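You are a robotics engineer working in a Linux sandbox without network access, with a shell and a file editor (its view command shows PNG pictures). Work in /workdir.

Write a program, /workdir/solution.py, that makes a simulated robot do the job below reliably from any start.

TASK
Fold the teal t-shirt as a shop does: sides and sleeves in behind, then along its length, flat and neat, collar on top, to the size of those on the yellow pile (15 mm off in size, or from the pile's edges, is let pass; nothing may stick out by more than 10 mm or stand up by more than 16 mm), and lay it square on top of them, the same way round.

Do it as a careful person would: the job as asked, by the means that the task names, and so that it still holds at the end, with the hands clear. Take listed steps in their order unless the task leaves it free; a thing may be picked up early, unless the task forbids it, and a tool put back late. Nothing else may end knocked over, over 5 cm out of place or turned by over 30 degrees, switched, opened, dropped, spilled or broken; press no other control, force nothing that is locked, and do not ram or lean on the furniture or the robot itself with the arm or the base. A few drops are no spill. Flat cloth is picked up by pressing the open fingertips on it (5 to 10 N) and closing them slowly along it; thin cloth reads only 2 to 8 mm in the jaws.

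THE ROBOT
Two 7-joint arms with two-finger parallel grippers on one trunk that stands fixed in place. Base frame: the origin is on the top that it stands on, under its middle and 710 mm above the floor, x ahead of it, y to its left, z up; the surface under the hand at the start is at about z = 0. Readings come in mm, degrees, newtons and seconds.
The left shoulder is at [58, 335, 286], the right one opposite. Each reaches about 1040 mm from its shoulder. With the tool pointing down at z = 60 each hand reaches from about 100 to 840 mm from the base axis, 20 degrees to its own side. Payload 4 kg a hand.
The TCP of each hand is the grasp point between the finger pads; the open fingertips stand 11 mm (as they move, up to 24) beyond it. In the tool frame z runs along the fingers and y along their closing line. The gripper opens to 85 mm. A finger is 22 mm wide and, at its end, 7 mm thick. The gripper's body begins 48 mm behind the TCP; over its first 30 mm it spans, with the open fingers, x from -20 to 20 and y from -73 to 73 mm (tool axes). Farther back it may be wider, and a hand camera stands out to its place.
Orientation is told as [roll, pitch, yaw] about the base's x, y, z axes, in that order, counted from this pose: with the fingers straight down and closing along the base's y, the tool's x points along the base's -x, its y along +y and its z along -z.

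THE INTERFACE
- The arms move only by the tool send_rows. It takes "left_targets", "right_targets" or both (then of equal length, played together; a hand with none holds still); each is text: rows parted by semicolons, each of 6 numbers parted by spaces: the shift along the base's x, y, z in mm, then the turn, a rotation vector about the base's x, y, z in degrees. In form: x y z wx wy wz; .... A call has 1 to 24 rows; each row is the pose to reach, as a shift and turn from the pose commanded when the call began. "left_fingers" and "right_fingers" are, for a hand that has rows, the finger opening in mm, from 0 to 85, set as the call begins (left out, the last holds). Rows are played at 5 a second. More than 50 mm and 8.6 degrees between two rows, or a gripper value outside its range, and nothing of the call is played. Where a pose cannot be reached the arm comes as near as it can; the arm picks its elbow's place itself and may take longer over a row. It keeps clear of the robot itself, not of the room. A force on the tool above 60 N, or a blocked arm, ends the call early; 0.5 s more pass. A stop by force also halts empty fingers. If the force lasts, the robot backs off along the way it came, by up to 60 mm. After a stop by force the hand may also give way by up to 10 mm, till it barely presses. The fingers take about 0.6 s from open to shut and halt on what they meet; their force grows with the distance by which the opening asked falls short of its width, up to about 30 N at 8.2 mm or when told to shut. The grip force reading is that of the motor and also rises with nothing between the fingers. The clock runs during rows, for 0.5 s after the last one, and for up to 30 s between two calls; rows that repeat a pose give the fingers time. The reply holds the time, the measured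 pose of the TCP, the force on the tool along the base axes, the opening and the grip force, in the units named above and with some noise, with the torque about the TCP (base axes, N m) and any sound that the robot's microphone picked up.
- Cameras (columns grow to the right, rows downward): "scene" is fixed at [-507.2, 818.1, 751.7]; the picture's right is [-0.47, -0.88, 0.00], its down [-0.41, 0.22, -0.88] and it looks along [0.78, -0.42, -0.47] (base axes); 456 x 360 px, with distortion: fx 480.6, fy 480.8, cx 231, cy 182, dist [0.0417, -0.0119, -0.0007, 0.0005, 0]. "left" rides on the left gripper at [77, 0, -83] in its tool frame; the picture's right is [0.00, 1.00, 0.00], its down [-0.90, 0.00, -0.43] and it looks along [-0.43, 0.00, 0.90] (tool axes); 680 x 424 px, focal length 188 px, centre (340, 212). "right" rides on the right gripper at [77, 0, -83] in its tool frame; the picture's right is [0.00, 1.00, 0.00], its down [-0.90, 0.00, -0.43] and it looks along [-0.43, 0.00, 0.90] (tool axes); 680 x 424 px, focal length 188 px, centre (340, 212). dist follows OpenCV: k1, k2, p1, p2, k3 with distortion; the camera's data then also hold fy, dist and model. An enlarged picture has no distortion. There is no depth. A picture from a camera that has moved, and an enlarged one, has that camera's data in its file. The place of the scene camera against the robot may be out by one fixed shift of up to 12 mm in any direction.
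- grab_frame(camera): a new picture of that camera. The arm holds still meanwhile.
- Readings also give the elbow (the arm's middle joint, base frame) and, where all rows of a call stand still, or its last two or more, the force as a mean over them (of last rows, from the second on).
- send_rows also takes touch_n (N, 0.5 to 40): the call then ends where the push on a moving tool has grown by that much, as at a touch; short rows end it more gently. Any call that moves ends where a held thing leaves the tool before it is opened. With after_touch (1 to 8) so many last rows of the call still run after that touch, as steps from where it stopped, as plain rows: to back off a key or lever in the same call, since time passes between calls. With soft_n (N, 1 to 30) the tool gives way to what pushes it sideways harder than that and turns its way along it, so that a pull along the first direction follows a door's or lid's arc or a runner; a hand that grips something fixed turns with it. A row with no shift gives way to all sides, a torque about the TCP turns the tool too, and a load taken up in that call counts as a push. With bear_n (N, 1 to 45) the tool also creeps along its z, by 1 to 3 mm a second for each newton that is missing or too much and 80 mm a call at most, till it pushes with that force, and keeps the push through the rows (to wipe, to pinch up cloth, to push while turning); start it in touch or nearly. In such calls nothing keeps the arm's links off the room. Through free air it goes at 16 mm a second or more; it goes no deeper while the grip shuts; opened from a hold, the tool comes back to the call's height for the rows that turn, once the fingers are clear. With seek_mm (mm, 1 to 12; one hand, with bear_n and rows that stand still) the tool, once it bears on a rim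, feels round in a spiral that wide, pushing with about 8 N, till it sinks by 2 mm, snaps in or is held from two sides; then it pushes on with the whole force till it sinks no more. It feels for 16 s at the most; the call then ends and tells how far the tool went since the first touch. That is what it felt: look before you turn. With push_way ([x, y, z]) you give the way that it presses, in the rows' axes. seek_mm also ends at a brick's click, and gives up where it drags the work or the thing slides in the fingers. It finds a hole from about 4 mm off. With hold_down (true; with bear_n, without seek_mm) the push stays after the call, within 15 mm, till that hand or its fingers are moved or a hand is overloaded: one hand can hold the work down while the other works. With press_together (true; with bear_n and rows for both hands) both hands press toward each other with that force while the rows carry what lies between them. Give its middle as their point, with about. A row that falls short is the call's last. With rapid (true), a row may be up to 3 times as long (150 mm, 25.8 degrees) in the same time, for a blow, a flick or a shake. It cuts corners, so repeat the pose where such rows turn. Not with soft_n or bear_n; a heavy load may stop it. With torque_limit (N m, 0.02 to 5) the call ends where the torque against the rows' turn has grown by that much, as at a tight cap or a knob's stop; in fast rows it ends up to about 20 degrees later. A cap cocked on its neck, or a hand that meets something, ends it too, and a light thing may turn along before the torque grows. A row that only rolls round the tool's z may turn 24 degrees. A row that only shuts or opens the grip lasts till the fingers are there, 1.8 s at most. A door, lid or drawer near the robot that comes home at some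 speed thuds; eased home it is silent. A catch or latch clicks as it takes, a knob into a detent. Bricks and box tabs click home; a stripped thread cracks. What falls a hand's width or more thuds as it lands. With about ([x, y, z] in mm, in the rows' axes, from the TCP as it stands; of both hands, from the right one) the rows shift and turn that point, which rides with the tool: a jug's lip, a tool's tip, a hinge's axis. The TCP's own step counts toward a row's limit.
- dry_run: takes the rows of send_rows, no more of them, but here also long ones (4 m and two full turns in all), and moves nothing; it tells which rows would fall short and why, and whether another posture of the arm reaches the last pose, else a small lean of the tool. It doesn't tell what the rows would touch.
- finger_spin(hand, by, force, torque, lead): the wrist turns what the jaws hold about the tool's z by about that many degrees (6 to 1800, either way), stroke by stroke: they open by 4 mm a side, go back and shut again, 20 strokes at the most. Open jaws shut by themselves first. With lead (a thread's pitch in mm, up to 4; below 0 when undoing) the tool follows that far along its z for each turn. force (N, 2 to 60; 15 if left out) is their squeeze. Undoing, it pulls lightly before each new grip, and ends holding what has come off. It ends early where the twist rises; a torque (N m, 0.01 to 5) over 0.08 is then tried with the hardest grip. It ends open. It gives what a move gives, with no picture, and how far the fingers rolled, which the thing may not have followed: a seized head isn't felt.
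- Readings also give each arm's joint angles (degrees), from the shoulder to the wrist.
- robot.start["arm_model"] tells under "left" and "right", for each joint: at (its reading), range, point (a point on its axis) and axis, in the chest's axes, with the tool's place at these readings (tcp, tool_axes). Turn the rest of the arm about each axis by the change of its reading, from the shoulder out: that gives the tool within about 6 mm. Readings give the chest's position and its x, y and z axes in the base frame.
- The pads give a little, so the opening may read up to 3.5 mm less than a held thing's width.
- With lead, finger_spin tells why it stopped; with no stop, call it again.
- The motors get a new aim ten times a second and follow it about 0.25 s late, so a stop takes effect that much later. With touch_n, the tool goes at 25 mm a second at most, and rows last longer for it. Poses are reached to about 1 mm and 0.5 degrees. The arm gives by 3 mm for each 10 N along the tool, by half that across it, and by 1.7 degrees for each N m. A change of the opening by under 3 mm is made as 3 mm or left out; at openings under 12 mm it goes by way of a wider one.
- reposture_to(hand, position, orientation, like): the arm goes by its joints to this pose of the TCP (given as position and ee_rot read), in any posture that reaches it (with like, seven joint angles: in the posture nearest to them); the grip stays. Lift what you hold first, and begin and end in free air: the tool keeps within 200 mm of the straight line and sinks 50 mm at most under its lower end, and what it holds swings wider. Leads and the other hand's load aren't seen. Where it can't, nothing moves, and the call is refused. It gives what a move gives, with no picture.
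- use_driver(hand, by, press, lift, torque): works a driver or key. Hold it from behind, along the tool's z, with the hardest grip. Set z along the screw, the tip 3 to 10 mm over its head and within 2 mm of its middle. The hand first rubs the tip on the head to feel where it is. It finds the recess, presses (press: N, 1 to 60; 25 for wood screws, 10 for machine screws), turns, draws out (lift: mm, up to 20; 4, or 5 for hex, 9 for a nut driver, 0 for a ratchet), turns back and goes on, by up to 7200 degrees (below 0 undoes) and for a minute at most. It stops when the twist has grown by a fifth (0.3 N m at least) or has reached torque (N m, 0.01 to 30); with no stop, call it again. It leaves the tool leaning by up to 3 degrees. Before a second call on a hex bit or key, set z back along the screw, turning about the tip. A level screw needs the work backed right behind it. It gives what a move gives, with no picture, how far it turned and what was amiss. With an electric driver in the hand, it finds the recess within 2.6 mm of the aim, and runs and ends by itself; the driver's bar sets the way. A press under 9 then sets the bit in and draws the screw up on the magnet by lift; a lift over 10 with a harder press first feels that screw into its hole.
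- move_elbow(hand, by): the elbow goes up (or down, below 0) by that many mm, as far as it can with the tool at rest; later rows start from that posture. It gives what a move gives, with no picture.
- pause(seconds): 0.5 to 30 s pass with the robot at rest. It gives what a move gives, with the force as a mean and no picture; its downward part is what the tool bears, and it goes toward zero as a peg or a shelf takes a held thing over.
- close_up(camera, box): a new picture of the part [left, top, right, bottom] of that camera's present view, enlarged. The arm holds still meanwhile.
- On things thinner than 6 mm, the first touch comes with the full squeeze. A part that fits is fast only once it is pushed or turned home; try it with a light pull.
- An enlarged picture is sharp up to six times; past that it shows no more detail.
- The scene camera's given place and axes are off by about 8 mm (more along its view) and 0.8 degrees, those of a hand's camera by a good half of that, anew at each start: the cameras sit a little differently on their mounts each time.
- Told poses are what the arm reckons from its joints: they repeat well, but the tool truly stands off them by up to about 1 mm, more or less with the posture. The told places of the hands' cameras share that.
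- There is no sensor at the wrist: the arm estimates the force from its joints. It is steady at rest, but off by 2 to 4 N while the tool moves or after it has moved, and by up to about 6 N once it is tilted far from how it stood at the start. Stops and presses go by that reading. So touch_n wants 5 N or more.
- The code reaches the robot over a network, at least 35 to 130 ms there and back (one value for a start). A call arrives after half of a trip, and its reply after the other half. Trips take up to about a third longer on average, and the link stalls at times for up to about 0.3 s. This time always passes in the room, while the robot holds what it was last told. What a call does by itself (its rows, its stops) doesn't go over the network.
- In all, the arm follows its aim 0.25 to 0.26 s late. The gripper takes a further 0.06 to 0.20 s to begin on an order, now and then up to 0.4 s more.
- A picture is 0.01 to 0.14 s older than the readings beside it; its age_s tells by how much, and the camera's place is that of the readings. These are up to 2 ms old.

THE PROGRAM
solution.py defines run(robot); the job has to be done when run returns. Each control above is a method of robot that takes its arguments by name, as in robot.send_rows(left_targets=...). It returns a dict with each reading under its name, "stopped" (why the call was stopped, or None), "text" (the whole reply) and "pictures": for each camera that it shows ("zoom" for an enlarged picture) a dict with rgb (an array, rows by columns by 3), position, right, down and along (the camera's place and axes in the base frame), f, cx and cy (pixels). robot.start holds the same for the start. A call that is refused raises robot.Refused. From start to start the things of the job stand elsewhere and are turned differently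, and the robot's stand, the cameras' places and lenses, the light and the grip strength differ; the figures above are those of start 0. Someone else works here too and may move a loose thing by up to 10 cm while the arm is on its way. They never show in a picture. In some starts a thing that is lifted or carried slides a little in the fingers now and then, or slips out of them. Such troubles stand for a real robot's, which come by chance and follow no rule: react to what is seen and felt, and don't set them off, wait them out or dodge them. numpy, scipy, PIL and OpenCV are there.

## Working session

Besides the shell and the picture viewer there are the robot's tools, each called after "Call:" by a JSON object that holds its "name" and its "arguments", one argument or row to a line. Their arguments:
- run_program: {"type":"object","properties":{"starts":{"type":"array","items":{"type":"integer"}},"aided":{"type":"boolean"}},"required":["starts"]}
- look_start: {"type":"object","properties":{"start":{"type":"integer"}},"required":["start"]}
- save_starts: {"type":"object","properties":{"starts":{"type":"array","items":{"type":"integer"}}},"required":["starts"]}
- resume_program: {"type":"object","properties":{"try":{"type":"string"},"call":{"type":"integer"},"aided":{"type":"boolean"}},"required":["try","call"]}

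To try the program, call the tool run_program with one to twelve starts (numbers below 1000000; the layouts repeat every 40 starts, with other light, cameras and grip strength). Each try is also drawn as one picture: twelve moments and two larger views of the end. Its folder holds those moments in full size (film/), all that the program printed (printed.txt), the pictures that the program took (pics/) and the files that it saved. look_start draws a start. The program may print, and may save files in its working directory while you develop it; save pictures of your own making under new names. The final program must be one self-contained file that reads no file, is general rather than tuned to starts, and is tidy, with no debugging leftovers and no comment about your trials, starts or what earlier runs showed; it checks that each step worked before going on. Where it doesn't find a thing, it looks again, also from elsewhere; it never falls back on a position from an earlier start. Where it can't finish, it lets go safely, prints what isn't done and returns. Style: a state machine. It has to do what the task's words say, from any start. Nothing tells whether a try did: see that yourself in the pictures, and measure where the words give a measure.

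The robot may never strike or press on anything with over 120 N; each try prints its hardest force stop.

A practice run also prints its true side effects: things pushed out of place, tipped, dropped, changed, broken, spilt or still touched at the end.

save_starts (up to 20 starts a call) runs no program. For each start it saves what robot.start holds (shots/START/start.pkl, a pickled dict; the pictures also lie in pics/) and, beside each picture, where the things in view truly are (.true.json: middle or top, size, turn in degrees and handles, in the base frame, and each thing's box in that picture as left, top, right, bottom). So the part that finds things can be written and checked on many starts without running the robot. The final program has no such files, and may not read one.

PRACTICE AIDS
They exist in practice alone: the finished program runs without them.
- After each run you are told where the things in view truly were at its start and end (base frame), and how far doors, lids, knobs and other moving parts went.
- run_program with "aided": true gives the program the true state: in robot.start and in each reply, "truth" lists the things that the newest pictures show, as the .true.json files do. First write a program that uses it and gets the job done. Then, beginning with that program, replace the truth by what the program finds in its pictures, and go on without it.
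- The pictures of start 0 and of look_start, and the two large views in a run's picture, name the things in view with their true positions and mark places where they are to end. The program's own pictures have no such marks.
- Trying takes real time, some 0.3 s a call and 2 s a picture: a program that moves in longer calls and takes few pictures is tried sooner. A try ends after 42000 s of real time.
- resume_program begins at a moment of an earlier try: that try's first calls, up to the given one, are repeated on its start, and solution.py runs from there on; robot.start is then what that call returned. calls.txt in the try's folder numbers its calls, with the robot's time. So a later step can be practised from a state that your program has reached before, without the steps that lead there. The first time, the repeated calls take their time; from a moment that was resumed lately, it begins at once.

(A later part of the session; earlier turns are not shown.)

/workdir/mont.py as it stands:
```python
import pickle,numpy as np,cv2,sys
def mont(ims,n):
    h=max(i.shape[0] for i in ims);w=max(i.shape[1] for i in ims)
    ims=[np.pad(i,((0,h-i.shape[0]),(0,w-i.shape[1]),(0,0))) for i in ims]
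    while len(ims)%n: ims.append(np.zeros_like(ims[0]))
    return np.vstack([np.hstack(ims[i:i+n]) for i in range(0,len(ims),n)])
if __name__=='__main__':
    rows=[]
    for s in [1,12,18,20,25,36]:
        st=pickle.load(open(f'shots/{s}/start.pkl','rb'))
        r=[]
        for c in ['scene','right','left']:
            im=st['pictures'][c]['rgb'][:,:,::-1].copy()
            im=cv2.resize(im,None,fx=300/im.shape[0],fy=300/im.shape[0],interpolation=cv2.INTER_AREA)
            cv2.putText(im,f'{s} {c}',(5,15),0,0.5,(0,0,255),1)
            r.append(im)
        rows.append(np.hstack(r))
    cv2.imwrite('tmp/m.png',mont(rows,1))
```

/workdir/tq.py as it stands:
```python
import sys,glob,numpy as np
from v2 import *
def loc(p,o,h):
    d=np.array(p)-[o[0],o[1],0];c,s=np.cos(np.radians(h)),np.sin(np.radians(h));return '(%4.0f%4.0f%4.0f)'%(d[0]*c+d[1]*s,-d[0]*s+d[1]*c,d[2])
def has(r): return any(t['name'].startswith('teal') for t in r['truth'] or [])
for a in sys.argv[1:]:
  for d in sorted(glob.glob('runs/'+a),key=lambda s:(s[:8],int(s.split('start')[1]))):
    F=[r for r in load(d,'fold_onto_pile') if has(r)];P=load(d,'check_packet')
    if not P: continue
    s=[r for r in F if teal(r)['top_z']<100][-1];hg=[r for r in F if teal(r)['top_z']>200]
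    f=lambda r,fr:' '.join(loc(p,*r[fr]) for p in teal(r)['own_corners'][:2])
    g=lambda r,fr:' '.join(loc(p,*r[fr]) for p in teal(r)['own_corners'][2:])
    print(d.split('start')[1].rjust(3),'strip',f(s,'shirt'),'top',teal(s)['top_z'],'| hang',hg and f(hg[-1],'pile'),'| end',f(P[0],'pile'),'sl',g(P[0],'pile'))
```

```bash
cd /workdir && cat src/g_job.py
```

```text
# ---------------------------------------------------------------- the job

TABLE = Frame((0, 0), 0), (-450, -750), (1000, 1000)
SURVEY = [(400, 0), (330, 420), (330, -420), (120, 600), (120, -600), (-60, 170), (-60, -170), (650, 250), (650, -250)]
MOST_SETBACKS, MOST_LAYS = 3, 3
EASY_COST, MOST_TROUBLE = 7.5, 12.0
EDGE_TOLERANCE = 14.0


class Job:
    """The state machine: each state is a method that returns the next one."""

    def __init__(self, robot):
        self.rig = Rig(robot)
        self.eyes, self.planner = Eyes(self.rig), Planner(self.rig.chains)
        self.views = [self.eyes.read(*item) for item in robot.start["pictures"].items()]
        self.known = {"hands": ([self.rig.pose(hand)[0] for hand in HANDS], 110)}
        self.shirt = self.pile = self.pile_home = self.plan = self.slide = None
        self.lookers, self.side, self.folds, self.lays = HANDS, 1, 0, 0
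        self.crease = self.level = None
        self.after_setback, self.undone = self.find_shirt, "the teal shirt is not folded"

    def run(self):
        state, setbacks = self.find_shirt, 0
        while state:
            try:
                state = state()
            except Setback as setback:
                print(f"{state.__name__}: {setback}")
                setbacks += 1
                self.let_go_safely()
                if setbacks < MOST_SETBACKS:
                    state = self.after_setback
                else:
                    state = self.return_pile if setbacks < MOST_SETBACKS + 2 else None
        if self.pile_home:
            print("Not done: the yellow pile is not back in its place.")
        print(f"Not done: {self.undone}." if self.undone else "The teal shirt lies folded on the yellow pile.")

    @property
    def room(self):
        return Room(self.rig.chains, self.known.values())

    @property
    def forms(self):
        """The shirt's outline after no, one and two side folds."""
        return [SHIRT, HALF_FOLDED[self.side], STRIP]

    # ---- finding things

    def look(self, points, hands=None, unlike=()):
        hand, yaw = self.eyes.face(points, self.room, hands or list(self.eyes.corrections) or HANDS, unlike)
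        self.views.append(self.eyes.take(hand))
        return self.views[-1], hand, yaw

    def search(self, colour, shape, z):
        """Find a shape in the pictures so far, or else in new ones from elsewhere."""
        sheet, spots = Sheet(*TABLE, z, 6), list(SURVEY)
        while True:
            frame, share = best_match(evidence(self.views, sheet, colour), sheet, shape)
            if share > 0.6:
                return frame
            if not spots:
                self.views = []
                raise Setback(f"the {colour.name} cloth is not in sight")
            if share > 0.15:
                spots.sort(key=lambda spot: np.linalg.norm(frame.origin[:2] - spot))
            self.look(Frame(spots.pop(0), 0).box((-130, -130), (130, 130), z), HANDS)

    def find_shirt(self):
        self.shirt = self.search(TEAL, SHIRT, 3)
        self.known["shirt"] = self.shirt.at(*SHIRT.T), 120
        return self.measure_shirt

    def measure_shirt(self):
        """Two looks from opposite sides give the flat shirt's place and the camera's seat on its mount."""
        sightings, hands, yaws = [], self.lookers, []
        for _ in range(2):
            view, hand, yaw = self.look(self.shirt.at(*surround(SHIRT, 15), 3), hands, yaws)
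            outline, _ = trace(view, Sheet(self.shirt, (-130, -370), (530, 370), 3, 1.5), TEAL)
            shirt, share = fit_shape(outline, self.shirt, SHIRT)
            log('  fit', hand, round(share, 2), len(outline))
            if share < 0.45 or (sightings and shift_between(shirt, self.shirt, SHIRT) > 35):
                self.views = [view]
                raise Setback("the shirt is not where it was seen")
            sightings.append((view, outline))
            self.shirt, hands, yaws = shirt, [hand], [yaw]
        self.eyes.corrections[hand], self.shirt = calibrate(sightings, self.shirt)
        self.known["shirt"] = self.shirt.at(*SHIRT.T), 130
        return self.find_pile

    def find_pile(self):
        self.pile = self.search(YELLOW, PILE, PILE_RIM)
        hand = self.locate_pile(HANDS)
        if hand not in self.eyes.corrections:
            self.lookers = [hand]
            return self.measure_shirt
        self.after_setback = self.check_shirt
        return self.fold_first_side

    def locate_pile(self, hands=None):
        """Measure the top shirt of the pile, following it if it has been moved; tells which hand looked."""
        for attempt in range(4):
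            middle = self.pile.moved(PILE_MIDDLE, 0)
            self.known[f"pile {len(self.known)}"] = self.pile.box(PILE_LOW, PILE_HIGH), 150
            view, hand, _ = self.look(middle.box((-125, -125), (125, 125), PILE_TOP), hands)
            outline, seen = trace(view, Sheet(middle, (-260, -260), (260, 260), PILE_RIM, 1.5), YELLOW)
            if len(outline) > 30:
                guess = Frame((outline.min(0) + outline.max(0)) / 2, middle.heading)
                fits = [fit_shape(outline, guess.moved(0, 0, by).moved(-PILE_MIDDLE, 0), PILE) for by in range(0, 360, 45)]
                self.pile, share = min(fits, key=lambda fit: np.minimum(np.abs(distances(fit[0].local(outline), PILE)), 12).mean())
                log('  pile fit', hand, 'seen %.2f share %.2f' % (seen, share), 'off %.0f' % np.linalg.norm(self.pile.at(PILE_MIDDLE, 0) - middle.origin))
                if share > 0.7 and seen > 0.7 and np.linalg.norm(self.pile.at(PILE_MIDDLE, 0) - middle.origin) < 30:
                    return hand
            if attempt or len(outline) <= 30:
                self.views = [view]
                self.pile = self.search(YELLOW, PILE, PILE_RIM)
        raise Setback("the yellow pile cannot be made out")

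    def shift_seen(self, frame, shape, colour, z):
        """Where a shape lies as both hands see it from where they are, and how far that is from `frame`."""
        sheet = Sheet(frame, shape.min(0) - 130, shape.max(0) + 130, z, 2)
        views = [self.eyes.take(hand) for hand in HANDS]
        outline = np.vstack([trace(view, sheet, colour)[0] for view in views])
        outline = outline[[any(view.eye[2] - z > 0.6 * np.linalg.norm(view.eye - point) for view in views) for point in outline]] if len(outline) else outline
        found, share = fit_shape(outline, frame, shape)
        near = np.mean(np.abs(distances(frame.local(outline), shape)) < 16) if len(outline) else -1
        log('  still', colour.name, 'n', len(outline), 'near %.2f share %.2f shift %.1f' % (near, share, shift_between(found, frame, shape)))
        return found, 0

    def check_shirt(self):
        """Look at the shirt, tell how far it is folded, and go on from there."""
        for _ in range(3):
            shape = self.forms[self.folds]
            view, _, _ = self.look(self.shirt.at(*surround(shape, 35), 8))
            sheet = Sheet(self.shirt, (-200, -420), (600, 420), 3 + 3 * self.folds, 1.5)
            outline, seen = trace(view, sheet, TEAL)
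            coarse = Sheet(self.shirt, (-200, -420), (600, 420), 6, 6)
            votes = evidence([view], coarse, TEAL)
            fits = [fit_shape(outline, best_match(votes, coarse, form, range(-40, 41, 5))[0], form) for form in self.forms]
            self.folds = int(np.argmax([share for _, share in fits]))
            self.shirt, share = fits[self.folds]
            log('  forms', np.round([s for _, s in fits], 2), 'seen %.2f' % seen)
            if seen > 0.85:
                break
        self.known[f"shirt {self.folds}"] = self.shirt.at(*self.forms[self.folds].T), 110
        if share < 0.4:
            raise Setback("the shirt lies in a heap")
        if self.folds == 0:
            return self.fold_first_side
        if self.folds == 1:
            self.shirt, _ = fit_shape(outline[self.side * self.shirt.local(outline)[:, 1] < 20], self.shirt, SHIRT)
            log('  crease', (self.side * edge_line(self.shirt.local(outline), self.side, 20, 350) @ [[1, 1], [HEM_GRIP, SHOULDER_GRIP]]).round(1))
            return self.fold_second_side
        right, left = (edge_line(self.shirt.local(outline), side, 20, 350) for side in (-1, 1))
        offset, slope = (left + right) / 2
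        strip = self.shirt.moved(0, offset, bearing((1, slope)))
        self.shirt = strip.moved(strip.local(outline)[:, 0].max() - 395, 0)
        log('  widths', ((left - right) @ [[1, 1], [HEM_GRIP, SHOULDER_GRIP]]).round(1), 'length', np.ptp(strip.local(outline)[:, 0]).round(1))
        self.crease, self.level = self.shirt.moved(LENGTH_LINE, 0), 0.0
        return self.measure_pile

    def measure_pile(self):
        self.locate_pile()
        return self.fold_onto_pile

    # ---- handling the cloth

    def reach(self, plan):
        """Bring the hands to where a plan begins."""
        if plan.trouble > MOST_TROUBLE:
            raise Setback("the work is out of the arms' reach")
        goals = {hand: track[0] for hand, track in plan.joints.items()}
        if len(goals) == 1:
            (hand, track), = plan.joints.items()
            goals.update(self.rig.aside(hand, self.rig.chains[hand].limbs(track)[0], self.room))
        self.rig.travel(goals, self.room)
        self.plan = plan

    def grip(self, plan, opening, force, thickness):
        """Pinch the cloth with both hands, if it still lies where it was seen."""
        rig = self.rig
        self.reach(plan)
        down = {hand: poses[-1] for hand, poses in plan.between(0, 1).items()}
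        rig.play({hand: [(position + 50 * UP, axes)] for hand, (position, axes) in down.items()}, opening)
        if not self.level and self.shift_seen(self.shirt, self.forms[self.folds], TEAL, 3 + 3 * self.folds)[1] > 16:
            raise Setback("the shirt has been moved")
        for attempt in range(3):
            empty = [hand for hand in HANDS if hand not in rig.holding]
            if attempt:
                rig.shift(empty, 12 * UP, opening)
                rig.set_fingers(empty, opening + 8 * attempt)
            rig.play({hand: [(down[hand][0] + thickness * UP, down[hand][1])] for hand in empty})
            rig.pinch(empty, force + 2 * attempt)
            if len(rig.holding) == 2:
                return rig.play(plan.between(1, 2), step=30)
        raise Setback("the fingers do not catch the cloth")

    def let_go(self, opening):
        self.rig.set_fingers(self.plan.poses, opening)
        self.rig.draw_back(self.plan.poses)
        self.rig.play({hand: poses[-1:] for hand, poses in self.plan.poses.items()})
        self.plan = None

    def let_go_safely(self):
        """Go back along a stroke that was broken off, put the cloth down and lift the hands clear."""
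        rig, plan, self.plan = self.rig, self.plan, None
        if not plan:
            return
        row = int(np.argmin(sum(np.linalg.norm([pose[0] - rig.aim[hand][0] for pose in poses], axis=1)
                                for hand, poses in plan.poses.items())))
        back = {hand: poses[plan.stroke.key_rows[2]:row][::-1] for hand, poses in plan.poses.items()}
        steps = [lambda: rig.play(back, step=30)] if rig.holding and row > plan.stroke.key_rows[2] else []
        steps += [lambda: rig.set_fingers(plan.poses, 40), lambda: rig.draw_back(plan.poses),
                  lambda: rig.shift(plan.poses, UP * max(20, 170 - min(rig.aim[hand][0][2] for hand in plan.poses)))]
        for step in steps:
            try:
                step()
            except Setback as setback:
                print(f"while letting go: {setback}")

    # ---- folding

    def fold_side(self, plan):
        self.grip(plan, 30, 7, 5)
        self.rig.play(plan.between(2, -2), step=30)
        self.let_go(24)
        self.folds += 1

    def fold_first_side(self):
        """Choose the side, and how far to draw the shirt, so that both side folds are within reach."""
        options = []
        away = -int(np.sign(self.shirt.local(self.pile.origin)[1]))
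        for side, drag in ((away, 37), (away, 100), (away, 150), (-away, 37)):
            after = self.shirt.moved(0, side * (drag + 8))
            plans = [self.planner.plan(stroke, self.room) for stroke in (
                side_stroke(self.shirt, side, FIRST_LINE, first_way(drag)),
                side_stroke(after, -side, SECOND_LINE, SECOND_WAY))]
            options.append((plans[0].cost + plans[1].cost + drag / 60, side, after, plans[0]))
            if min(option[0] for option in options) < 2.5 + drag / 60:
                break
        _, self.side, after, plan = min(options, key=lambda option: option[0])
        self.fold_side(plan)
        self.shirt = after
        return self.check_shirt

    def fold_second_side(self):
        self.fold_side(self.planner.plan(side_stroke(self.shirt, -self.side, SECOND_LINE, SECOND_WAY), self.room))
        self.shirt = self.shirt.moved(0, -self.side * 52)
        return self.check_shirt

    def fold_onto_pile(self):
        """Lift the cloth at the length fold, carry it over the pile and lay it down there."""
        plan = self.planner.plan(length_stroke(self.crease, self.pile, self.level), self.room)
        if plan.cost > EASY_COST and not self.pile_home and not self.level:
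            self.slide = self.best_slide(plan.cost - 2)
            if self.slide:
                return self.slide_pile
        self.grip(plan, *LENGTH_PINCH, 9)
        self.rig.play(plan.between(2, 4), step=30)
        pile, shift = self.shift_seen(self.pile, PILE, YELLOW, PILE_RIM)
        self.rig.play(plan.between(4, -2), step=30)
        self.let_go(30)
        self.lays += 1
        self.after_setback, self.undone = self.check_packet, "the folded shirt has not been checked"
        return self.check_packet

    def check_packet(self):
        view, _, _ = self.look(self.pile.box(PILE_LOW - 28, PILE_HIGH + 28, PILE_TOP + 15))
        outline, seen = trace(view, Sheet(self.pile, (-150, -250), (350, 250), PILE_TOP + 11, 1), TEAL)
        if len(outline) < 30:
            raise Setback("the folded shirt is not on the pile")
        points = self.pile.local(outline)[:, :2]
        errors = np.r_[PILE_LOW - points.min(0), points.max(0) - PILE_HIGH]
        log('  packet', errors.round(1), 'seen %.2f' % seen)
        self.undone = None if np.abs(errors).max() < EDGE_TOLERANCE else "the folded shirt is not square on the pile"
        return self.return_pile

    # ---- bringing the pile within reach of both hands

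    def push(self, plan):
        self.reach(plan)
        self.rig.set_fingers(plan.poses, 85)
        self.rig.play(plan.between(0, 2), step=25, touch_n=25)
        self.rig.play(plan.between(2, -1))
        self.plan = None

    def best_slide(self, limit):
        """The push, with the pile's new place, that makes the laying easiest, if any costs less than `limit`."""
        best = None
        for direction, distance in itertools.product((0, 90, 180, 270), (90, 150)):
            pile = pushed(self.pile, direction, distance)
            if not is_free(pile, self.shirt, self.room):
                continue
            plans = [self.planner.plan(stroke, self.room) for stroke in (
                push_stroke(self.pile, direction, distance), length_stroke(self.crease, pile),
                push_stroke(pile, (direction + 180) % 360, distance))]
            cost = sum(plan.cost for plan in plans)
            log('  slide option', direction, distance, cost)
            if cost < limit:
                best, limit = (plans[0], pile), cost
        return best

    def slide_pile(self):
        plan, pile = self.slide
        self.pile_home = self.pile
        self.push(plan)
        self.pile = pile
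        return self.measure_pile

    def return_pile(self):
        if not self.pile_home:
            return None
        way = self.pile.local(self.pile_home.at(PILE_MIDDLE, 0)) - (PILE_MIDDLE, 0, 0)
        direction, distance = int(round(bearing(way) / 90)) % 4 * 90, np.abs(way).max()
        self.push(self.planner.plan(push_stroke(self.pile, direction, distance), self.room))
        self.pile, self.pile_home = pushed(self.pile, direction, distance), None
        return self.check_packet if self.lays else None


def run(robot):
    Job(robot).run()
```

```bash
cd /workdir && python rep.py '016*' && python tq.py '016*'; grep -H REFUSED runs/016*/log.txt; cat v2.py hm.py
```

```text
9 jaws 3.6/4.3 4.1/3.6 7.2/7.7 | crease [62 65] widths [151 158]  397 packet [-2 -2 1 2 ] | pitch -4 20 roll 0 4 -9 | top 80.0
11 jaws 4.1/3.6 4.1/3.2 8.0/6.4 | crease [64 57] widths [149 152]  394 packet [-2 -3 7 6 ] | pitch -11 14 roll -5 13 0 | top 74.0
28 jaws 4.0/4.0 3.1/3.6 6.8/7.6 | crease [62 65] widths [151 158]  393 packet [-0 3 1 -1 ] | pitch 11 -14 roll -1 -1 -7 | top 78.0
50 jaws 4.4/4.0 6.8/5.9 7.3/7.7 | crease [48 70] widths [140 159]  400 packet [-1 7 3 -4 ] | pitch -12 15 roll -8 9 -3 | top 71.0
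54 jaws 6.7/5.8 3.5/2.6 7.0/6.1 | crease [60 66] widths [135 167]  393 SB packet [-0 1 -5 12 ] | pitch -5 23 roll 0 16 -5 | top 80.0
65 jaws 4.8/4.4 4.4/5.2 8.8/7.6 | crease [63 68] widths [143 154]  396 packet [-1 2 -1 5 ] | pitch 15 -12 roll -2 -2 -12 | top 79.0
81 jaws 3.2/3.6 3.2/3.2 5.2/6.8 6.0/3.2 | crease [62 58] crease [-4 -6] widths [114 157]  374 packet [ 0 19 20 -20 ] | pitch -17 12 roll 0 -8 -16 | top 95.0
107 jaws 3.8/4.5 5.1/3.8 6.7/8.3 | crease [63 65] widths [152 160 ]  396 SB packet [-10 4 6 7 ] | pitch -4 27 roll 2 14 -2 | top 76.0
112 jaws 5.5/3.2 4.3/4.3 6.7/8.4 | crease [60 61 ] widths [155 151 ]  396 packet [-9 -7 4 -1 ] | pitch -17 12 roll 2 0 -1 | top 80.0
141 jaws 3.6/3.6 2.8/3.2 7.2/6.0 | crease [50 60] widths [139 149]  392 packet [-5 -8 3 -2 ] | pitch -29 4 roll -11 7 -11 | top 86.0
154 jaws 4.0/4.4 4.8/3.2 4.4/6.8 | crease [48 66] widths [139 162]  394 packet [-12 -1 7 5 ] | pitch -18 15 roll -15 4 1 | top 78.0
157 jaws 4.8/4.8 3.2/3.6 7.2/6.8 | crease [48 65] widths [138 154]  391 packet [-7 -2 0 2 ] | pitch -19 15 roll 0 -1 -1 | top 79.0
  9 strip (  -0  21   2) (   7  -8   1) top 21.0 | hang ( 197  28  79) ( 191 -12  91) | end ( 186  35  50) ( 140 -14  60) sl ( 129   5  51) ( 119 -47  70)
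 11 strip (   5  21   2) (   7 -11   1) top 22.0 | hang ( 182  38  88) ( 198 -20  84) | end ( 165  56  47) ( 177 -23  45) sl ( 137  46  51) ( 137 -44  66)
 28 strip (  -0  20   2) (   9 -10   1) top 22.0 | hang ( 197  34  81) ( 194 -28  91) | end ( 185  38  48) ( 159 -33  51) sl ( 129  -2  47) ( 115 -52  62)
 50 strip (   0  12   2) (  12   3   2) top 23.0 | hang ( 184  14  83) ( 202 -17  85) | end ( 172  18  48) ( 166 -21  64) sl ( 147  30  56) ( 126 -44  57)
 54 strip (  10   5   2) (   9 -16   2) top 26.0 | hang ( 187  18  94) ( 205 -16  84) | end ( 156  30  55) ( 168 -19  48) sl ( 117  21  63) ( 144 -28  69)
 65 strip (   2  12   2) (   8  -2   2) top 21.0 | hang ( 178  20  89) ( 195 -15  88) | end ( 155  35  50) ( 175 -15  46) sl ( 137  31  61) ( 140 -35  57)
 81 strip (  32 -54   2) (  31  36  16) top 30.0 | hang ( 169 -53 112) ( 182   7 112) | end ( 132 -52  43) ( 132  11  43) sl ( 116 -77  42) ( 144 -58  68)
107 strip (   2  21   2) (   9  -9   1) top 21.0 | hang ( 197  61  72) ( 216 -16  82) | end ( 192  73  45) ( 183 -40  45) sl ( 140  29  51) ( 138 -44  66)
112 strip (   2  20   2) (   6  -8   1) top 21.0 | hang ( 199  39  77) ( 192  -5  81) | end ( 186  50  47) ( 162  -8  56) sl ( 131  23  61) ( 133 -52  71)
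141 strip (   6  18   2) (  11   7   2) top 23.0 | hang ( 192  38  72) ( 209   1  82) | end ( 143  53  61) ( 155   0  44) sl ( 114  41  67) ( 143 -43  66)
154 strip (   6  14   2) (  13   1   2) top 22.0 | hang ( 192  40  81) ( 203 -14  83) | end ( 163  46  48) ( 164 -17  54) sl ( 145  45  67) ( 132 -35  66)
157 strip (   9  15   2) (  16  -0   2) top 28.0 | hang ( 184  35  85) ( 203 -18  83) | end ( 160  43  45) ( 171 -29  47) sl ( 144  45  64) ( 133 -29  65)
runs/016_start107/log.txt:REFUSED it found no way there; nothing moved right [224. 392. 220.] [ 21.  20. -96.] [ 83.  51.  -6.  50.  30.  63. -16.]
runs/016_start54/log.txt:REFUSED it found no way there; nothing moved right [179. 383. 214.] [ 20.  18. -81.] [ 82.  47. -12.  58.  30.  57.  -5.]
import sys,glob,pickle,cv2,numpy as np
from mont import mont
from vw import rect
from scipy.spatial.transform import Rotation
def fix(r):
    p=dict(r['pic']);A=np.array([p[n] for n in('right','down','along')]).T;c=r['corr']
    p['position']=np.array(p['position'])+A@c[:3];A=A@Rotation.from_rotvec(c[3:],degrees=True).as_matrix()
    p['right'],p['down'],p['along']=A.T;return p
def load(d,tag): return [pickle.load(open(f,'rb')) for f in sorted(glob.glob(d+'/v*_%s.pkl'%tag))]
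def teal(r): return [t for t in r['truth'] or [] if t['name'].startswith('teal')][0]
if __name__=='__main__':
  ims=[];res=.85
  for a in sys.argv[2:]:
    for d in sorted(glob.glob('runs/'+a)):
        name=d.split('/')[1].replace('_start',':')
        for f in sorted(glob.glob(d+'/v*z.pkl')):
            tag=f.split('/')[-1][4:-5];r=pickle.load(open(f,'rb'))
            if r['hand']=='scene':
                im=r['pic']['rgb'][:,:,::-1];s=330/max(im.shape[:2]);im=cv2.resize(im,None,fx=s,fy=s,interpolation=cv2.INTER_AREA)
            else:
                if tag==globals().get('last') and d==lastd: last=None;continue
                last,lastd=tag,d;t=teal(r)
                if tag in('end','check_packet'):
                    o,h=r['pile'];im=rect(fix(r),o,h,-40,240,-135,135,res,52);cv2.rectangle(im,(int(45/res),int(44/res)),(int(225/res),int(243/res)),(0,0,255),1)
                else:
                    dd=np.array(t['neck'])-t['centre'];h=np.degrees(np.arctan2(dd[1],dd[0]));im=rect(fix(r),t['centre'],h,-140,140,-135,135,res,15);cv2.rectangle(im,(int(45/res),int(40/res)),(int(225/res),int(240/res)),(0,0,255),1)
                tag+=' top %.0f'%t['top_z']
            im=np.ascontiguousarray(im);cv2.putText(im,name+' '+tag,(5,15),0,.45,(0,0,255),1);ims.append(im)
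  cv2.imwrite('tmp/m.png',mont(ims,int(sys.argv[1])))
import sys,glob,cv2,numpy as np
from v2 import *
from scipy import ndimage
def heights(a,b,o,h,zs,res=1.0,box=(-40,240,-135,135)):
    C=[];cols=[]
    for z in zs:
        R=[rect(fix(r),o,h,*box,res/2,z).astype('f4') for r in (a,b)];G=[x.mean(2) for x in R];G=[g-cv2.GaussianBlur(g,(0,0),4) for g in G]
        bl=lambda x:cv2.GaussianBlur(x,(0,0),9)
        C.append((bl(G[0]*G[1])/np.sqrt(bl(G[0]**2)*bl(G[1]**2)+1e-3))[::2,::2]);cols.append([(x[::2,::2,1]+x[::2,::2,0])/2>x[::2,::2,2]*1.15 for x in R])
    C=np.array(C);T=np.array([c[0]&c[1] for c in cols]);cost=1-C
    agg=np.zeros_like(cost)
    for ax in (1,2):
        for d in (1,-1):
            c=np.moveaxis(cost,ax,0)[::d];L=np.zeros_like(c);L[0]=c[0]
                p=L[i-1];m=p.min(0);q=np.minimum(p,m+3.0);q[1:]=np.minimum(q[1:],p[:-1]+.25);q[:-1]=np.minimum(q[:-1],p[1:]+.25);L[i]=c[i]+q-m
            agg+=np.moveaxis(L[::d],0,ax)
    k=agg.argmin(0);ok=np.take_along_axis(T,k[None],0)[0];return zs[k],ndimage.binary_erosion(ndimage.binary_fill_holes(ok),iterations=3)
if __name__=='__main__':
    ims=[]
    for a in sys.argv[2:]:
        for d in sorted(glob.glob('runs/'+a)):
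            rs=load(d,'endz')
            for i in range(0,len(rs)-1,2):
                Z,ok=heights(rs[i],rs[i+1],*rs[i]['pile'],np.arange(36,90.));z=Z[ok]
                print(d,'top',teal(rs[i])['top_z'],'pct',np.percentile(z,[5,25,50,75,95,99.5]))
                im=cv2.applyColorMap(np.clip((Z-40)*6,0,255).astype('u1'),cv2.COLORMAP_JET);im[~ok]=0;cv2.putText(im,d.split('start')[-1]+' med %.0f top %.0f'%(np.median(z),teal(rs[i])['top_z']),(5,15),0,.45,(255,255,255),1);ims.append(im)
    cv2.imwrite('tmp/m.png',mont(ims,int(sys.argv[1])))
```

View /workdir/tmp/m.png

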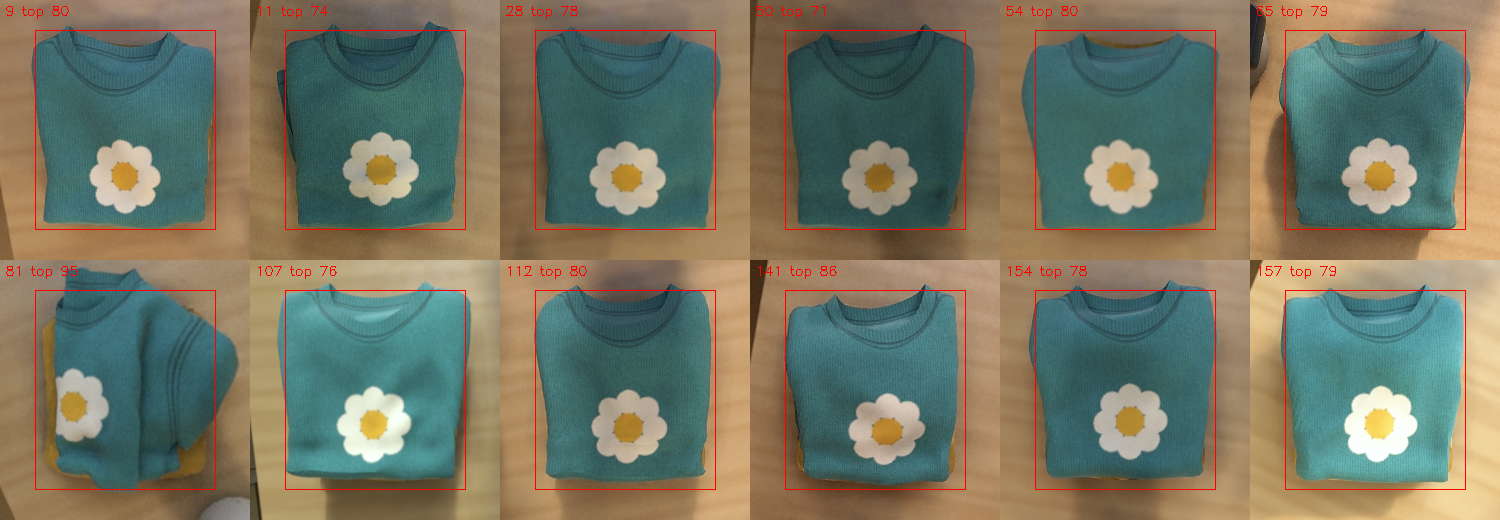

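View /workdir/tmp/s.png

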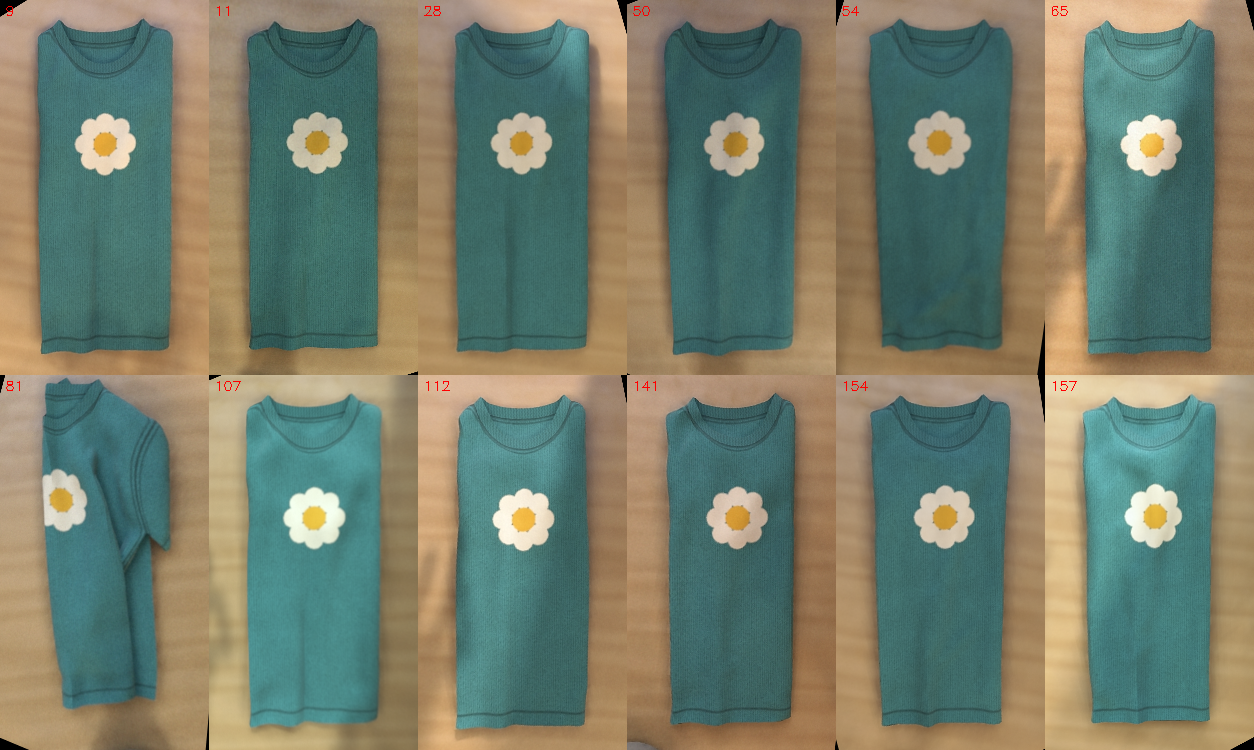

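```bash
cd /workdir && grep -v '^     ' runs/016_start81/log.txt | cut -c1-260 | head -150; ls runs/016_start81
```

```text
CFG (160, 158, (42, 10), 84, 16)
STATE find_shirt
  shirt ([113.5, -6.0], 0.0) pile None
STATE measure_shirt
post t=6.4 real 15 
   T {'centre': [319.0, -3.0, 2.0], 'corners': [[413.0, -236.0, 3.0], [426.0, 224.0, 3.0], [118.0, 153.0, 2.0], [109.0, -148.0, 3.0]], 'top_z': 9.0, 'own_corners': [[118.0, 153.0, 2.0], [109.0, -148.0, 3.0], [413.0, -236.0, 3.0], [426.0, 224.0, 3.0]], 'neck': 
  fit left 1.0 464
post t=19.0 real 37 
   T {'centre': [319.0, -3.0, 2.0], 'corners': [[413.0, -236.0, 3.0], [426.0, 224.0, 3.0], [118.0, 153.0, 2.0], [109.0, -148.0, 3.0]], 'top_z': 9.0, 'own_corners': [[118.0, 153.0, 2.0], [109.0, -148.0, 3.0], [413.0, -236.0, 3.0], [426.0, 224.0, 3.0]], 'neck': 
  fit left 1.0 479
  shirt ([114.7, 4.4], -1.7) pile None
STATE find_pile
post t=32.5 real 66 
   T {'centre': [319.0, -3.0, 2.0], 'corners': [[413.0, -236.0, 3.0], [426.0, 224.0, 3.0], [118.0, 153.0, 2.0], [109.0, -148.0, 3.0]], 'top_z': 9.0, 'own_corners': [[118.0, 153.0, 2.0], [109.0, -148.0, 3.0], [413.0, -236.0, 3.0], [426.0, 224.0, 3.0]], 'neck': 
  pile fit left seen 1.00 share 1.00 off 7
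  shirt ([114.7, 4.4], -1.7) pile ([176.2, 412.1], -24.4)
STATE fold_first_side
plan fold_first_side trouble 0.0 cost 0.0 {'left': (-1, 1), 'right': (1, 0)} [0, 0, 0, 0, 0, 0, 0, 0, 0, 0, 0, 0, 0, 0]
plan fold_first_side trouble 0.0 cost 0.0 {'left': (1, 0), 'right': (-1, 0)} [0, 0, 0, 0, 0, 0, 0, 0, 0, 0, 0, 0, 0, 0]
post t=49.5 real 121 
post t=52.3 real 129 
rows t=53.9 real 132 
   T {'centre': [319.0, -3.0, 2.0], 'corners': [[413.0, -236.0, 3.0], [426.0, 224.0, 3.0], [118.0, 153.0, 2.0], [109.0, -148.0, 3.0]], 'top_z': 9.0, 'own_corners': [[118.0, 153.0, 2.0], [109.0, -148.0, 3.0], [413.0, -236.0, 3.0], [426.0, 224.0, 3.0]], 'neck': 
   T {'centre': [319.0, -3.0, 2.0], 'corners': [[413.0, -236.0, 3.0], [426.0, 224.0, 3.0], [118.0, 153.0, 2.0], [109.0, -148.0, 3.0]], 'top_z': 9.0, 'own_corners': [[118.0, 153.0, 2.0], [109.0, -148.0, 3.0], [413.0, -236.0, 3.0], [426.0, 224.0, 3.0]], 'neck': 
  still teal n 97 near 1.00 share 1.00 shift 5.4
rows t=55.2 real 143 
rows t=56.4 real 181 
rows t=57.9 real 231 
shut t=59.5 real 314 
rows t=60.3 real 402 
rows t=63.3 real 631 
rows t=66.1 real 858 
rows t=67.3 real 916 
rows t=68.2 real 940 
rows t=69.2 real 951 
  shirt ([113.4, -40.6], -1.7) pile ([176.2, 412.1], -24.4)
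STATE check_shirt
post t=75.8 real 966 
post t=77.6 real 971 
   T {'centre': [318.0, -15.0, 5.0], 'corners': [[113.0, -107.0, 14.0], [507.0, -106.0, 5.0], [427.0, 170.0, 3.0], [119.0, 105.0, 2.0]], 'top_z': 19.0, 'own_corners': [[119.0, 105.0, 2.0], [113.0, -35.0, 1.0], [406.0, 18.0, 1.0], [427.0, 170.0, 3.0]], 'neck': 
  forms [0.68 1.   0.38] seen 0.98
  crease [62.3 58.1]
  shirt ([110.2, -47.6], -2.6) pile ([176.2, 412.1], -24.4)
STATE fold_second_side
plan fold_second_side trouble 0.0 cost 0.0 {'left': (-1, 0), 'right': (1, 0)} [1, 0, 0, 0, 0, 0, -1, -2, 0, 0, 0, 0, 0, 0]
post t=88.1 real 1001 
post t=91.5 real 1010 
post t=104.0 real 1036 
rows t=105.0 real 1039 
   T {'centre': [318.0, -15.0, 5.0], 'corners': [[113.0, -107.0, 14.0], [507.0, -106.0, 5.0], [427.0, 170.0, 3.0], [119.0, 105.0, 2.0]], 'top_z': 19.0, 'own_corners': [[119.0, 105.0, 2.0], [113.0, -35.0, 1.0], [406.0, 18.0, 1.0], [427.0, 170.0, 3.0]], 'neck': 
   T {'centre': [318.0, -15.0, 5.0], 'corners': [[113.0, -107.0, 14.0], [507.0, -106.0, 5.0], [427.0, 170.0, 3.0], [119.0, 105.0, 2.0]], 'top_z': 19.0, 'own_corners': [[119.0, 105.0, 2.0], [113.0, -35.0, 1.0], [406.0, 18.0, 1.0], [427.0, 170.0, 3.0]], 'neck': 
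  still teal n 144 near 1.00 share 1.00 shift 2.1
rows t=106.3 real 1057 
rows t=107.5 real 1104 
rows t=109.7 real 1215 
shut t=111.1 real 1266 
rows t=111.9 real 1304 
rows t=114.9 real 1472 
rows t=117.5 real 1587 
rows t=118.5 real 1632 
rows t=119.3 real 1656 
rows t=120.3 real 1663 
  shirt ([112.6, 4.3], -2.6) pile ([176.2, 412.1], -24.4)
STATE check_shirt
post t=122.9 real 1672 
post t=129.1 real 1687 
   T {'centre': [320.0, 2.0, 8.0], 'corners': [[495.0, -78.0, 10.0], [491.0, 63.0, 10.0], [121.0, 79.0, 14.0], [115.0, -62.0, 2.0]], 'top_z': 24.0, 'own_corners': [[117.0, 23.0, 2.0], [121.0, 17.0, 2.0], [406.0, 53.0, 1.0], [412.0, -43.0, 5.0]], 'neck': [496.0
  forms [0.46 0.61 0.6 ] seen 0.90
  crease [-4.1 -6.2]
  shirt ([113.0, -67.3], -2.8) pile ([176.2, 412.1], -24.4)
STATE fold_second_side
plan fold_second_side trouble 0.0 cost 0.0 {'left': (-1, 1), 'right': (1, 0)} [0, -1, 0, 1, 0, 0, 0, -4, 0, 0, 0, 0, 0, -1]
post t=138.0 real 1713 
post t=153.2 real 1746 
rows t=154.2 real 1749 
   T {'centre': [320.0, 2.0, 8.0], 'corners': [[495.0, -78.0, 10.0], [491.0, 63.0, 10.0], [121.0, 79.0, 14.0], [115.0, -62.0, 2.0]], 'top_z': 24.0, 'own_corners': [[117.0, 23.0, 2.0], [121.0, 17.0, 2.0], [406.0, 53.0, 1.0], [412.0, -43.0, 5.0]], 'neck': [496.0
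   T {'centre': [320.0, 2.0, 8.0], 'corners': [[495.0, -78.0, 10.0], [491.0, 63.0, 10.0], [121.0, 79.0, 14.0], [115.0, -62.0, 2.0]], 'top_z': 24.0, 'own_corners': [[117.0, 23.0, 2.0], [121.0, 17.0, 2.0], [406.0, 53.0, 1.0], [412.0, -43.0, 5.0]], 'neck': [496.0
  still teal n 145 near 0.37 share 0.23 shift 83.9
rows t=155.6 real 1764 
rows t=156.9 real 1806 
rows t=162.5 real 2062 
shut t=168.1 real 2357 
rows t=168.9 real 2392 
rows t=171.9 real 2490 
rows t=174.5 real 2587 
rows t=175.7 real 2659 
rows t=176.5 real 2686 
rows t=177.6 real 2694 
  shirt ([115.6, -15.3], -2.8) pile ([176.2, 412.1], -24.4)
STATE check_shirt
post t=180.6 real 2702 
post t=186.8 real 2716 
   T {'centre': [310.0, -13.0, 10.0], 'corners': [[434.0, -92.0, 7.0], [499.0, 31.0, 11.0], [123.0, 66.0, 11.0], [112.0, -41.0, 13.0]], 'top_z': 30.0, 'own_corners': [[112.0, -38.0, 2.0], [124.0, 52.0, 16.0], [364.0, -49.0, 1.0], [398.0, -53.0, 23.0]], 'neck':
  forms [0.46 0.27 0.46] seen 0.75
post t=193.4 real 2734 
   T {'centre': [310.0, -13.0, 10.0], 'corners': [[434.0, -92.0, 7.0], [499.0, 31.0, 11.0], [123.0, 66.0, 11.0], [112.0, -41.0, 13.0]], 'top_z': 30.0, 'own_corners': [[112.0, -38.0, 2.0], [124.0, 52.0, 16.0], [364.0, -49.0, 1.0], [398.0, -53.0, 23.0]], 'neck':
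  forms [0.42 0.43 0.48] seen 0.82
post t=197.6 real 2746 
post t=203.0 real 2758 
   T {'centre': [310.0, -13.0, 10.0], 'corners': [[434.0, -92.0, 7.0], [499.0, 31.0, 11.0], [123.0, 66.0, 11.0], [112.0, -41.0, 13.0]], 'top_z': 30.0, 'own_corners': [[112.0, -38.0, 2.0], [124.0, 52.0, 16.0], [364.0, -49.0, 1.0], [398.0, -53.0, 23.0]], 'neck':
  forms [0.15 0.43 0.46] seen 0.75
  widths [114.7 157.2] length 374.1
  shirt ([88.3, 20.3], -8.2) pile ([176.2, 412.1], -24.4)
STATE measure_pile
post t=207.8 real 2773 
   T {'centre': [310.0, -13.0, 10.0], 'corners': [[434.0, -92.0, 7.0], [499.0, 31.0, 11.0], [123.0, 66.0, 11.0], [112.0, -41.0, 13.0]], 'top_z': 30.0, 'own_corners': [[112.0, -38.0, 2.0], [124.0, 52.0, 16.0], [364.0, -49.0, 1.0], [398.0, -53.0, 23.0]], 'neck':
  pile fit left seen 1.00 share 1.00 off 1
  shirt ([88.3, 20.3], -8.2) pile ([177.1, 412.3], -24.7)
STATE fold_onto_pile
plan fold_onto_pile trouble 0.0 cost 2.1 {'left': (-1, 0), 'right': (1, 1)} [-3, -17, 1, -2, 7, 0, 19, 12, 0, -3, -8, -16, 16, 3]
post t=225.9 real 2823 
post t=231.0 real 2835 
rows t=232.6 real 2838 
   T {'centre': [310.0, -13.0, 10.0], 'corners': [[434.0, -92.0, 7.0], [499.0, 31.0, 11.0], [123.0, 66.0, 11.0], [112.0, -41.0, 13.0]], 'top_z': 30.0, 'own_corners': [[112.0, -38.0, 2.0], [124.0, 52.0, 16.0], [364.0, -49.0, 1.0], [398.0, -53.0, 23.0]], 'neck':
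   T {'centre': [310.0, -13.0, 10.0], 'corners': [[434.0, -92.0, 7.0], [499.0, 31.0, 11.0], [123.0, 66.0, 11.0], [112.0, -41.0, 13.0]], 'top_z': 30.0, 'own_corners': [[112.0, -38.0, 2.0], [124.0, 52.0, 16.0], [364.0, -49.0, 1.0], [398.0, -53.0, 23.0]], 'neck':
  still teal n 124 near 0.49 share 0.46 shift 43.2
rows t=233.7 real 2849 
rows t=234.9 real 2875 
rows t=240.6 real 3006 
shut t=246.2 real 3142 
rows t=247.7 real 3180 
rows t=250.9 real 3255 
rows t=253.7 real 3316 
   T {'centre': [362.0, 321.0, 184.0], 'corners': [[364.0, 236.0, 145.0], [423.0, 346.0, 71.0], [391.0, 389.0, 261.0], [291.0, 312.0, 135.0]], 'top_z': 283.0, 'own_corners': [[305.0, 297.0, 112.0], [342.0, 346.0, 113.0], [319.0, 272.0, 151.0], [365.0, 284.0, 1
   T {'centre': [365.0, 319.0, 185.0], 'corners': [[363.0, 233.0, 147.0], [442.0, 341.0, 76.0], [392.0, 389.0, 261.0], [293.0, 310.0, 134.0]], 'top_z': 283.0, 'own_corners': [[309.0, 294.0, 112.0], [346.0, 343.0, 112.0], [321.0, 272.0, 151.0], [368.0, 280.0, 1
  still yellow n 311 near 0.82 share 0.71 shift 2.4
rows t=257.5 real 3430 
rows t=259.6 real 3504 
rows t=260.5 real 3528 
rows t=261.5 real 3535 
  shirt ([88.3, 20.3], -8.2) pile ([177.1, 412.3], -24.7)
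STATE check_packet
post t=264.1 real 3540 
post t=267.4 real 3546 
   T {'centre': [256.0, 369.0, 58.0], 'corners': [[286.0, 273.0, 62.0], [398.0, 377.0, 46.0], [217.0, 462.0, 58.0], [172.0, 358.0, 58.0]], 'top_z': 95.0, 'own_corners': [[275.0, 310.0, 43.0], [302.0, 367.0, 43.0], [250.0, 294.0, 42.0], [284.0, 299.0, 68.0]], '
  packet [  0.5  19.   20.5 -20. ] seen 0.78
  shirt ([88.3, 20.3], -8.2) pile ([177.1, 412.3], -24.7)
STATE return_pile
  shirt ([88.3, 20.3], -8.2) pile ([177.1, 412.3], -24.7)
post t=277.4 real 3564 
   T {'centre': [256.0, 369.0, 58.0], 'corners': [[286.0, 273.0, 62.0], [398.0, 377.0, 46.0], [217.0, 462.0, 58.0], [172.0, 358.0, 58.0]], 'top_z': 95.0, 'own_corners': [[275.0, 310.0, 43.0], [302.0, 367.0, 43.0], [250.0, 294.0, 42.0], [284.0, 299.0, 68.0]], '
rows t=278.6 real 3568 
   T {'centre': [256.0, 369.0, 58.0], 'corners': [[286.0, 273.0, 62.0], [398.0, 377.0, 46.0], [217.0, 462.0, 58.0], [172.0, 358.0, 58.0]], 'top_z': 95.0, 'own_corners': [[275.0, 310.0, 43.0], [302.0, 367.0, 43.0], [250.0, 294.0, 42.0], [284.0, 299.0, 68.0]], '
rows t=279.9 real 3572 
   T {'centre': [256.0, 369.0, 58.0], 'corners': [[286.0, 273.0, 62.0], [398.0, 377.0, 46.0], [217.0, 462.0, 58.0], [172.0, 358.0, 58.0]], 'top_z': 95.0, 'own_corners': [[275.0, 310.0, 43.0], [302.0, 367.0, 43.0], [250.0, 294.0, 42.0], [284.0, 299.0, 68.0]], '
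rows t=281.5 real 3576 
   T {'centre': [256.0, 369.0, 58.0], 'corners': [[286.0, 273.0, 62.0], [398.0, 377.0, 46.0], [217.0, 462.0, 58.0], [172.0, 358.0, 58.0]], 'top_z': 95.0, 'own_corners': [[275.0, 310.0, 43.0], [302.0, 367.0, 43.0], [250.0, 294.0, 42.0], [284.0, 299.0, 68.0]], '
calls.txt
film
film.png
log.txt
pics
printed.txt
solution.py
v00_measure_shirt.pkl
v01_measure_shirt.pkl
v02_find_pile.pkl
v03_fold_first_side.pkl
v04_fold_first_side.pkl
v05_check_shirt.pkl
v06_check_shirtz.pkl
v07_fold_second_side.pkl
v08_fold_second_side.pkl
v09_check_shirt.pkl
v10_check_shirtz.pkl
v11_fold_second_side.pkl
v12_fold_second_side.pkl
v13_check_shirt.pkl
v14_check_shirtz.pkl
v15_check_shirt.pkl
v16_check_shirtz.pkl
v17_check_shirt.pkl
v18_check_shirtz.pkl
v19_measure_pile.pkl
v20_fold_onto_pile.pkl
v21_fold_onto_pile.pkl
v22_fold_onto_pile.pkl
v23_fold_onto_pile.pkl
v24_check_packet.pkl
v25_check_packetz.pkl
v26_end.pkl
v27_endz.pkl
v28_end.pkl
v29_endz.pkl
v30_end.pkl
v31_endz.pkl
v32_end.pkl
v33_endz.pkl
```

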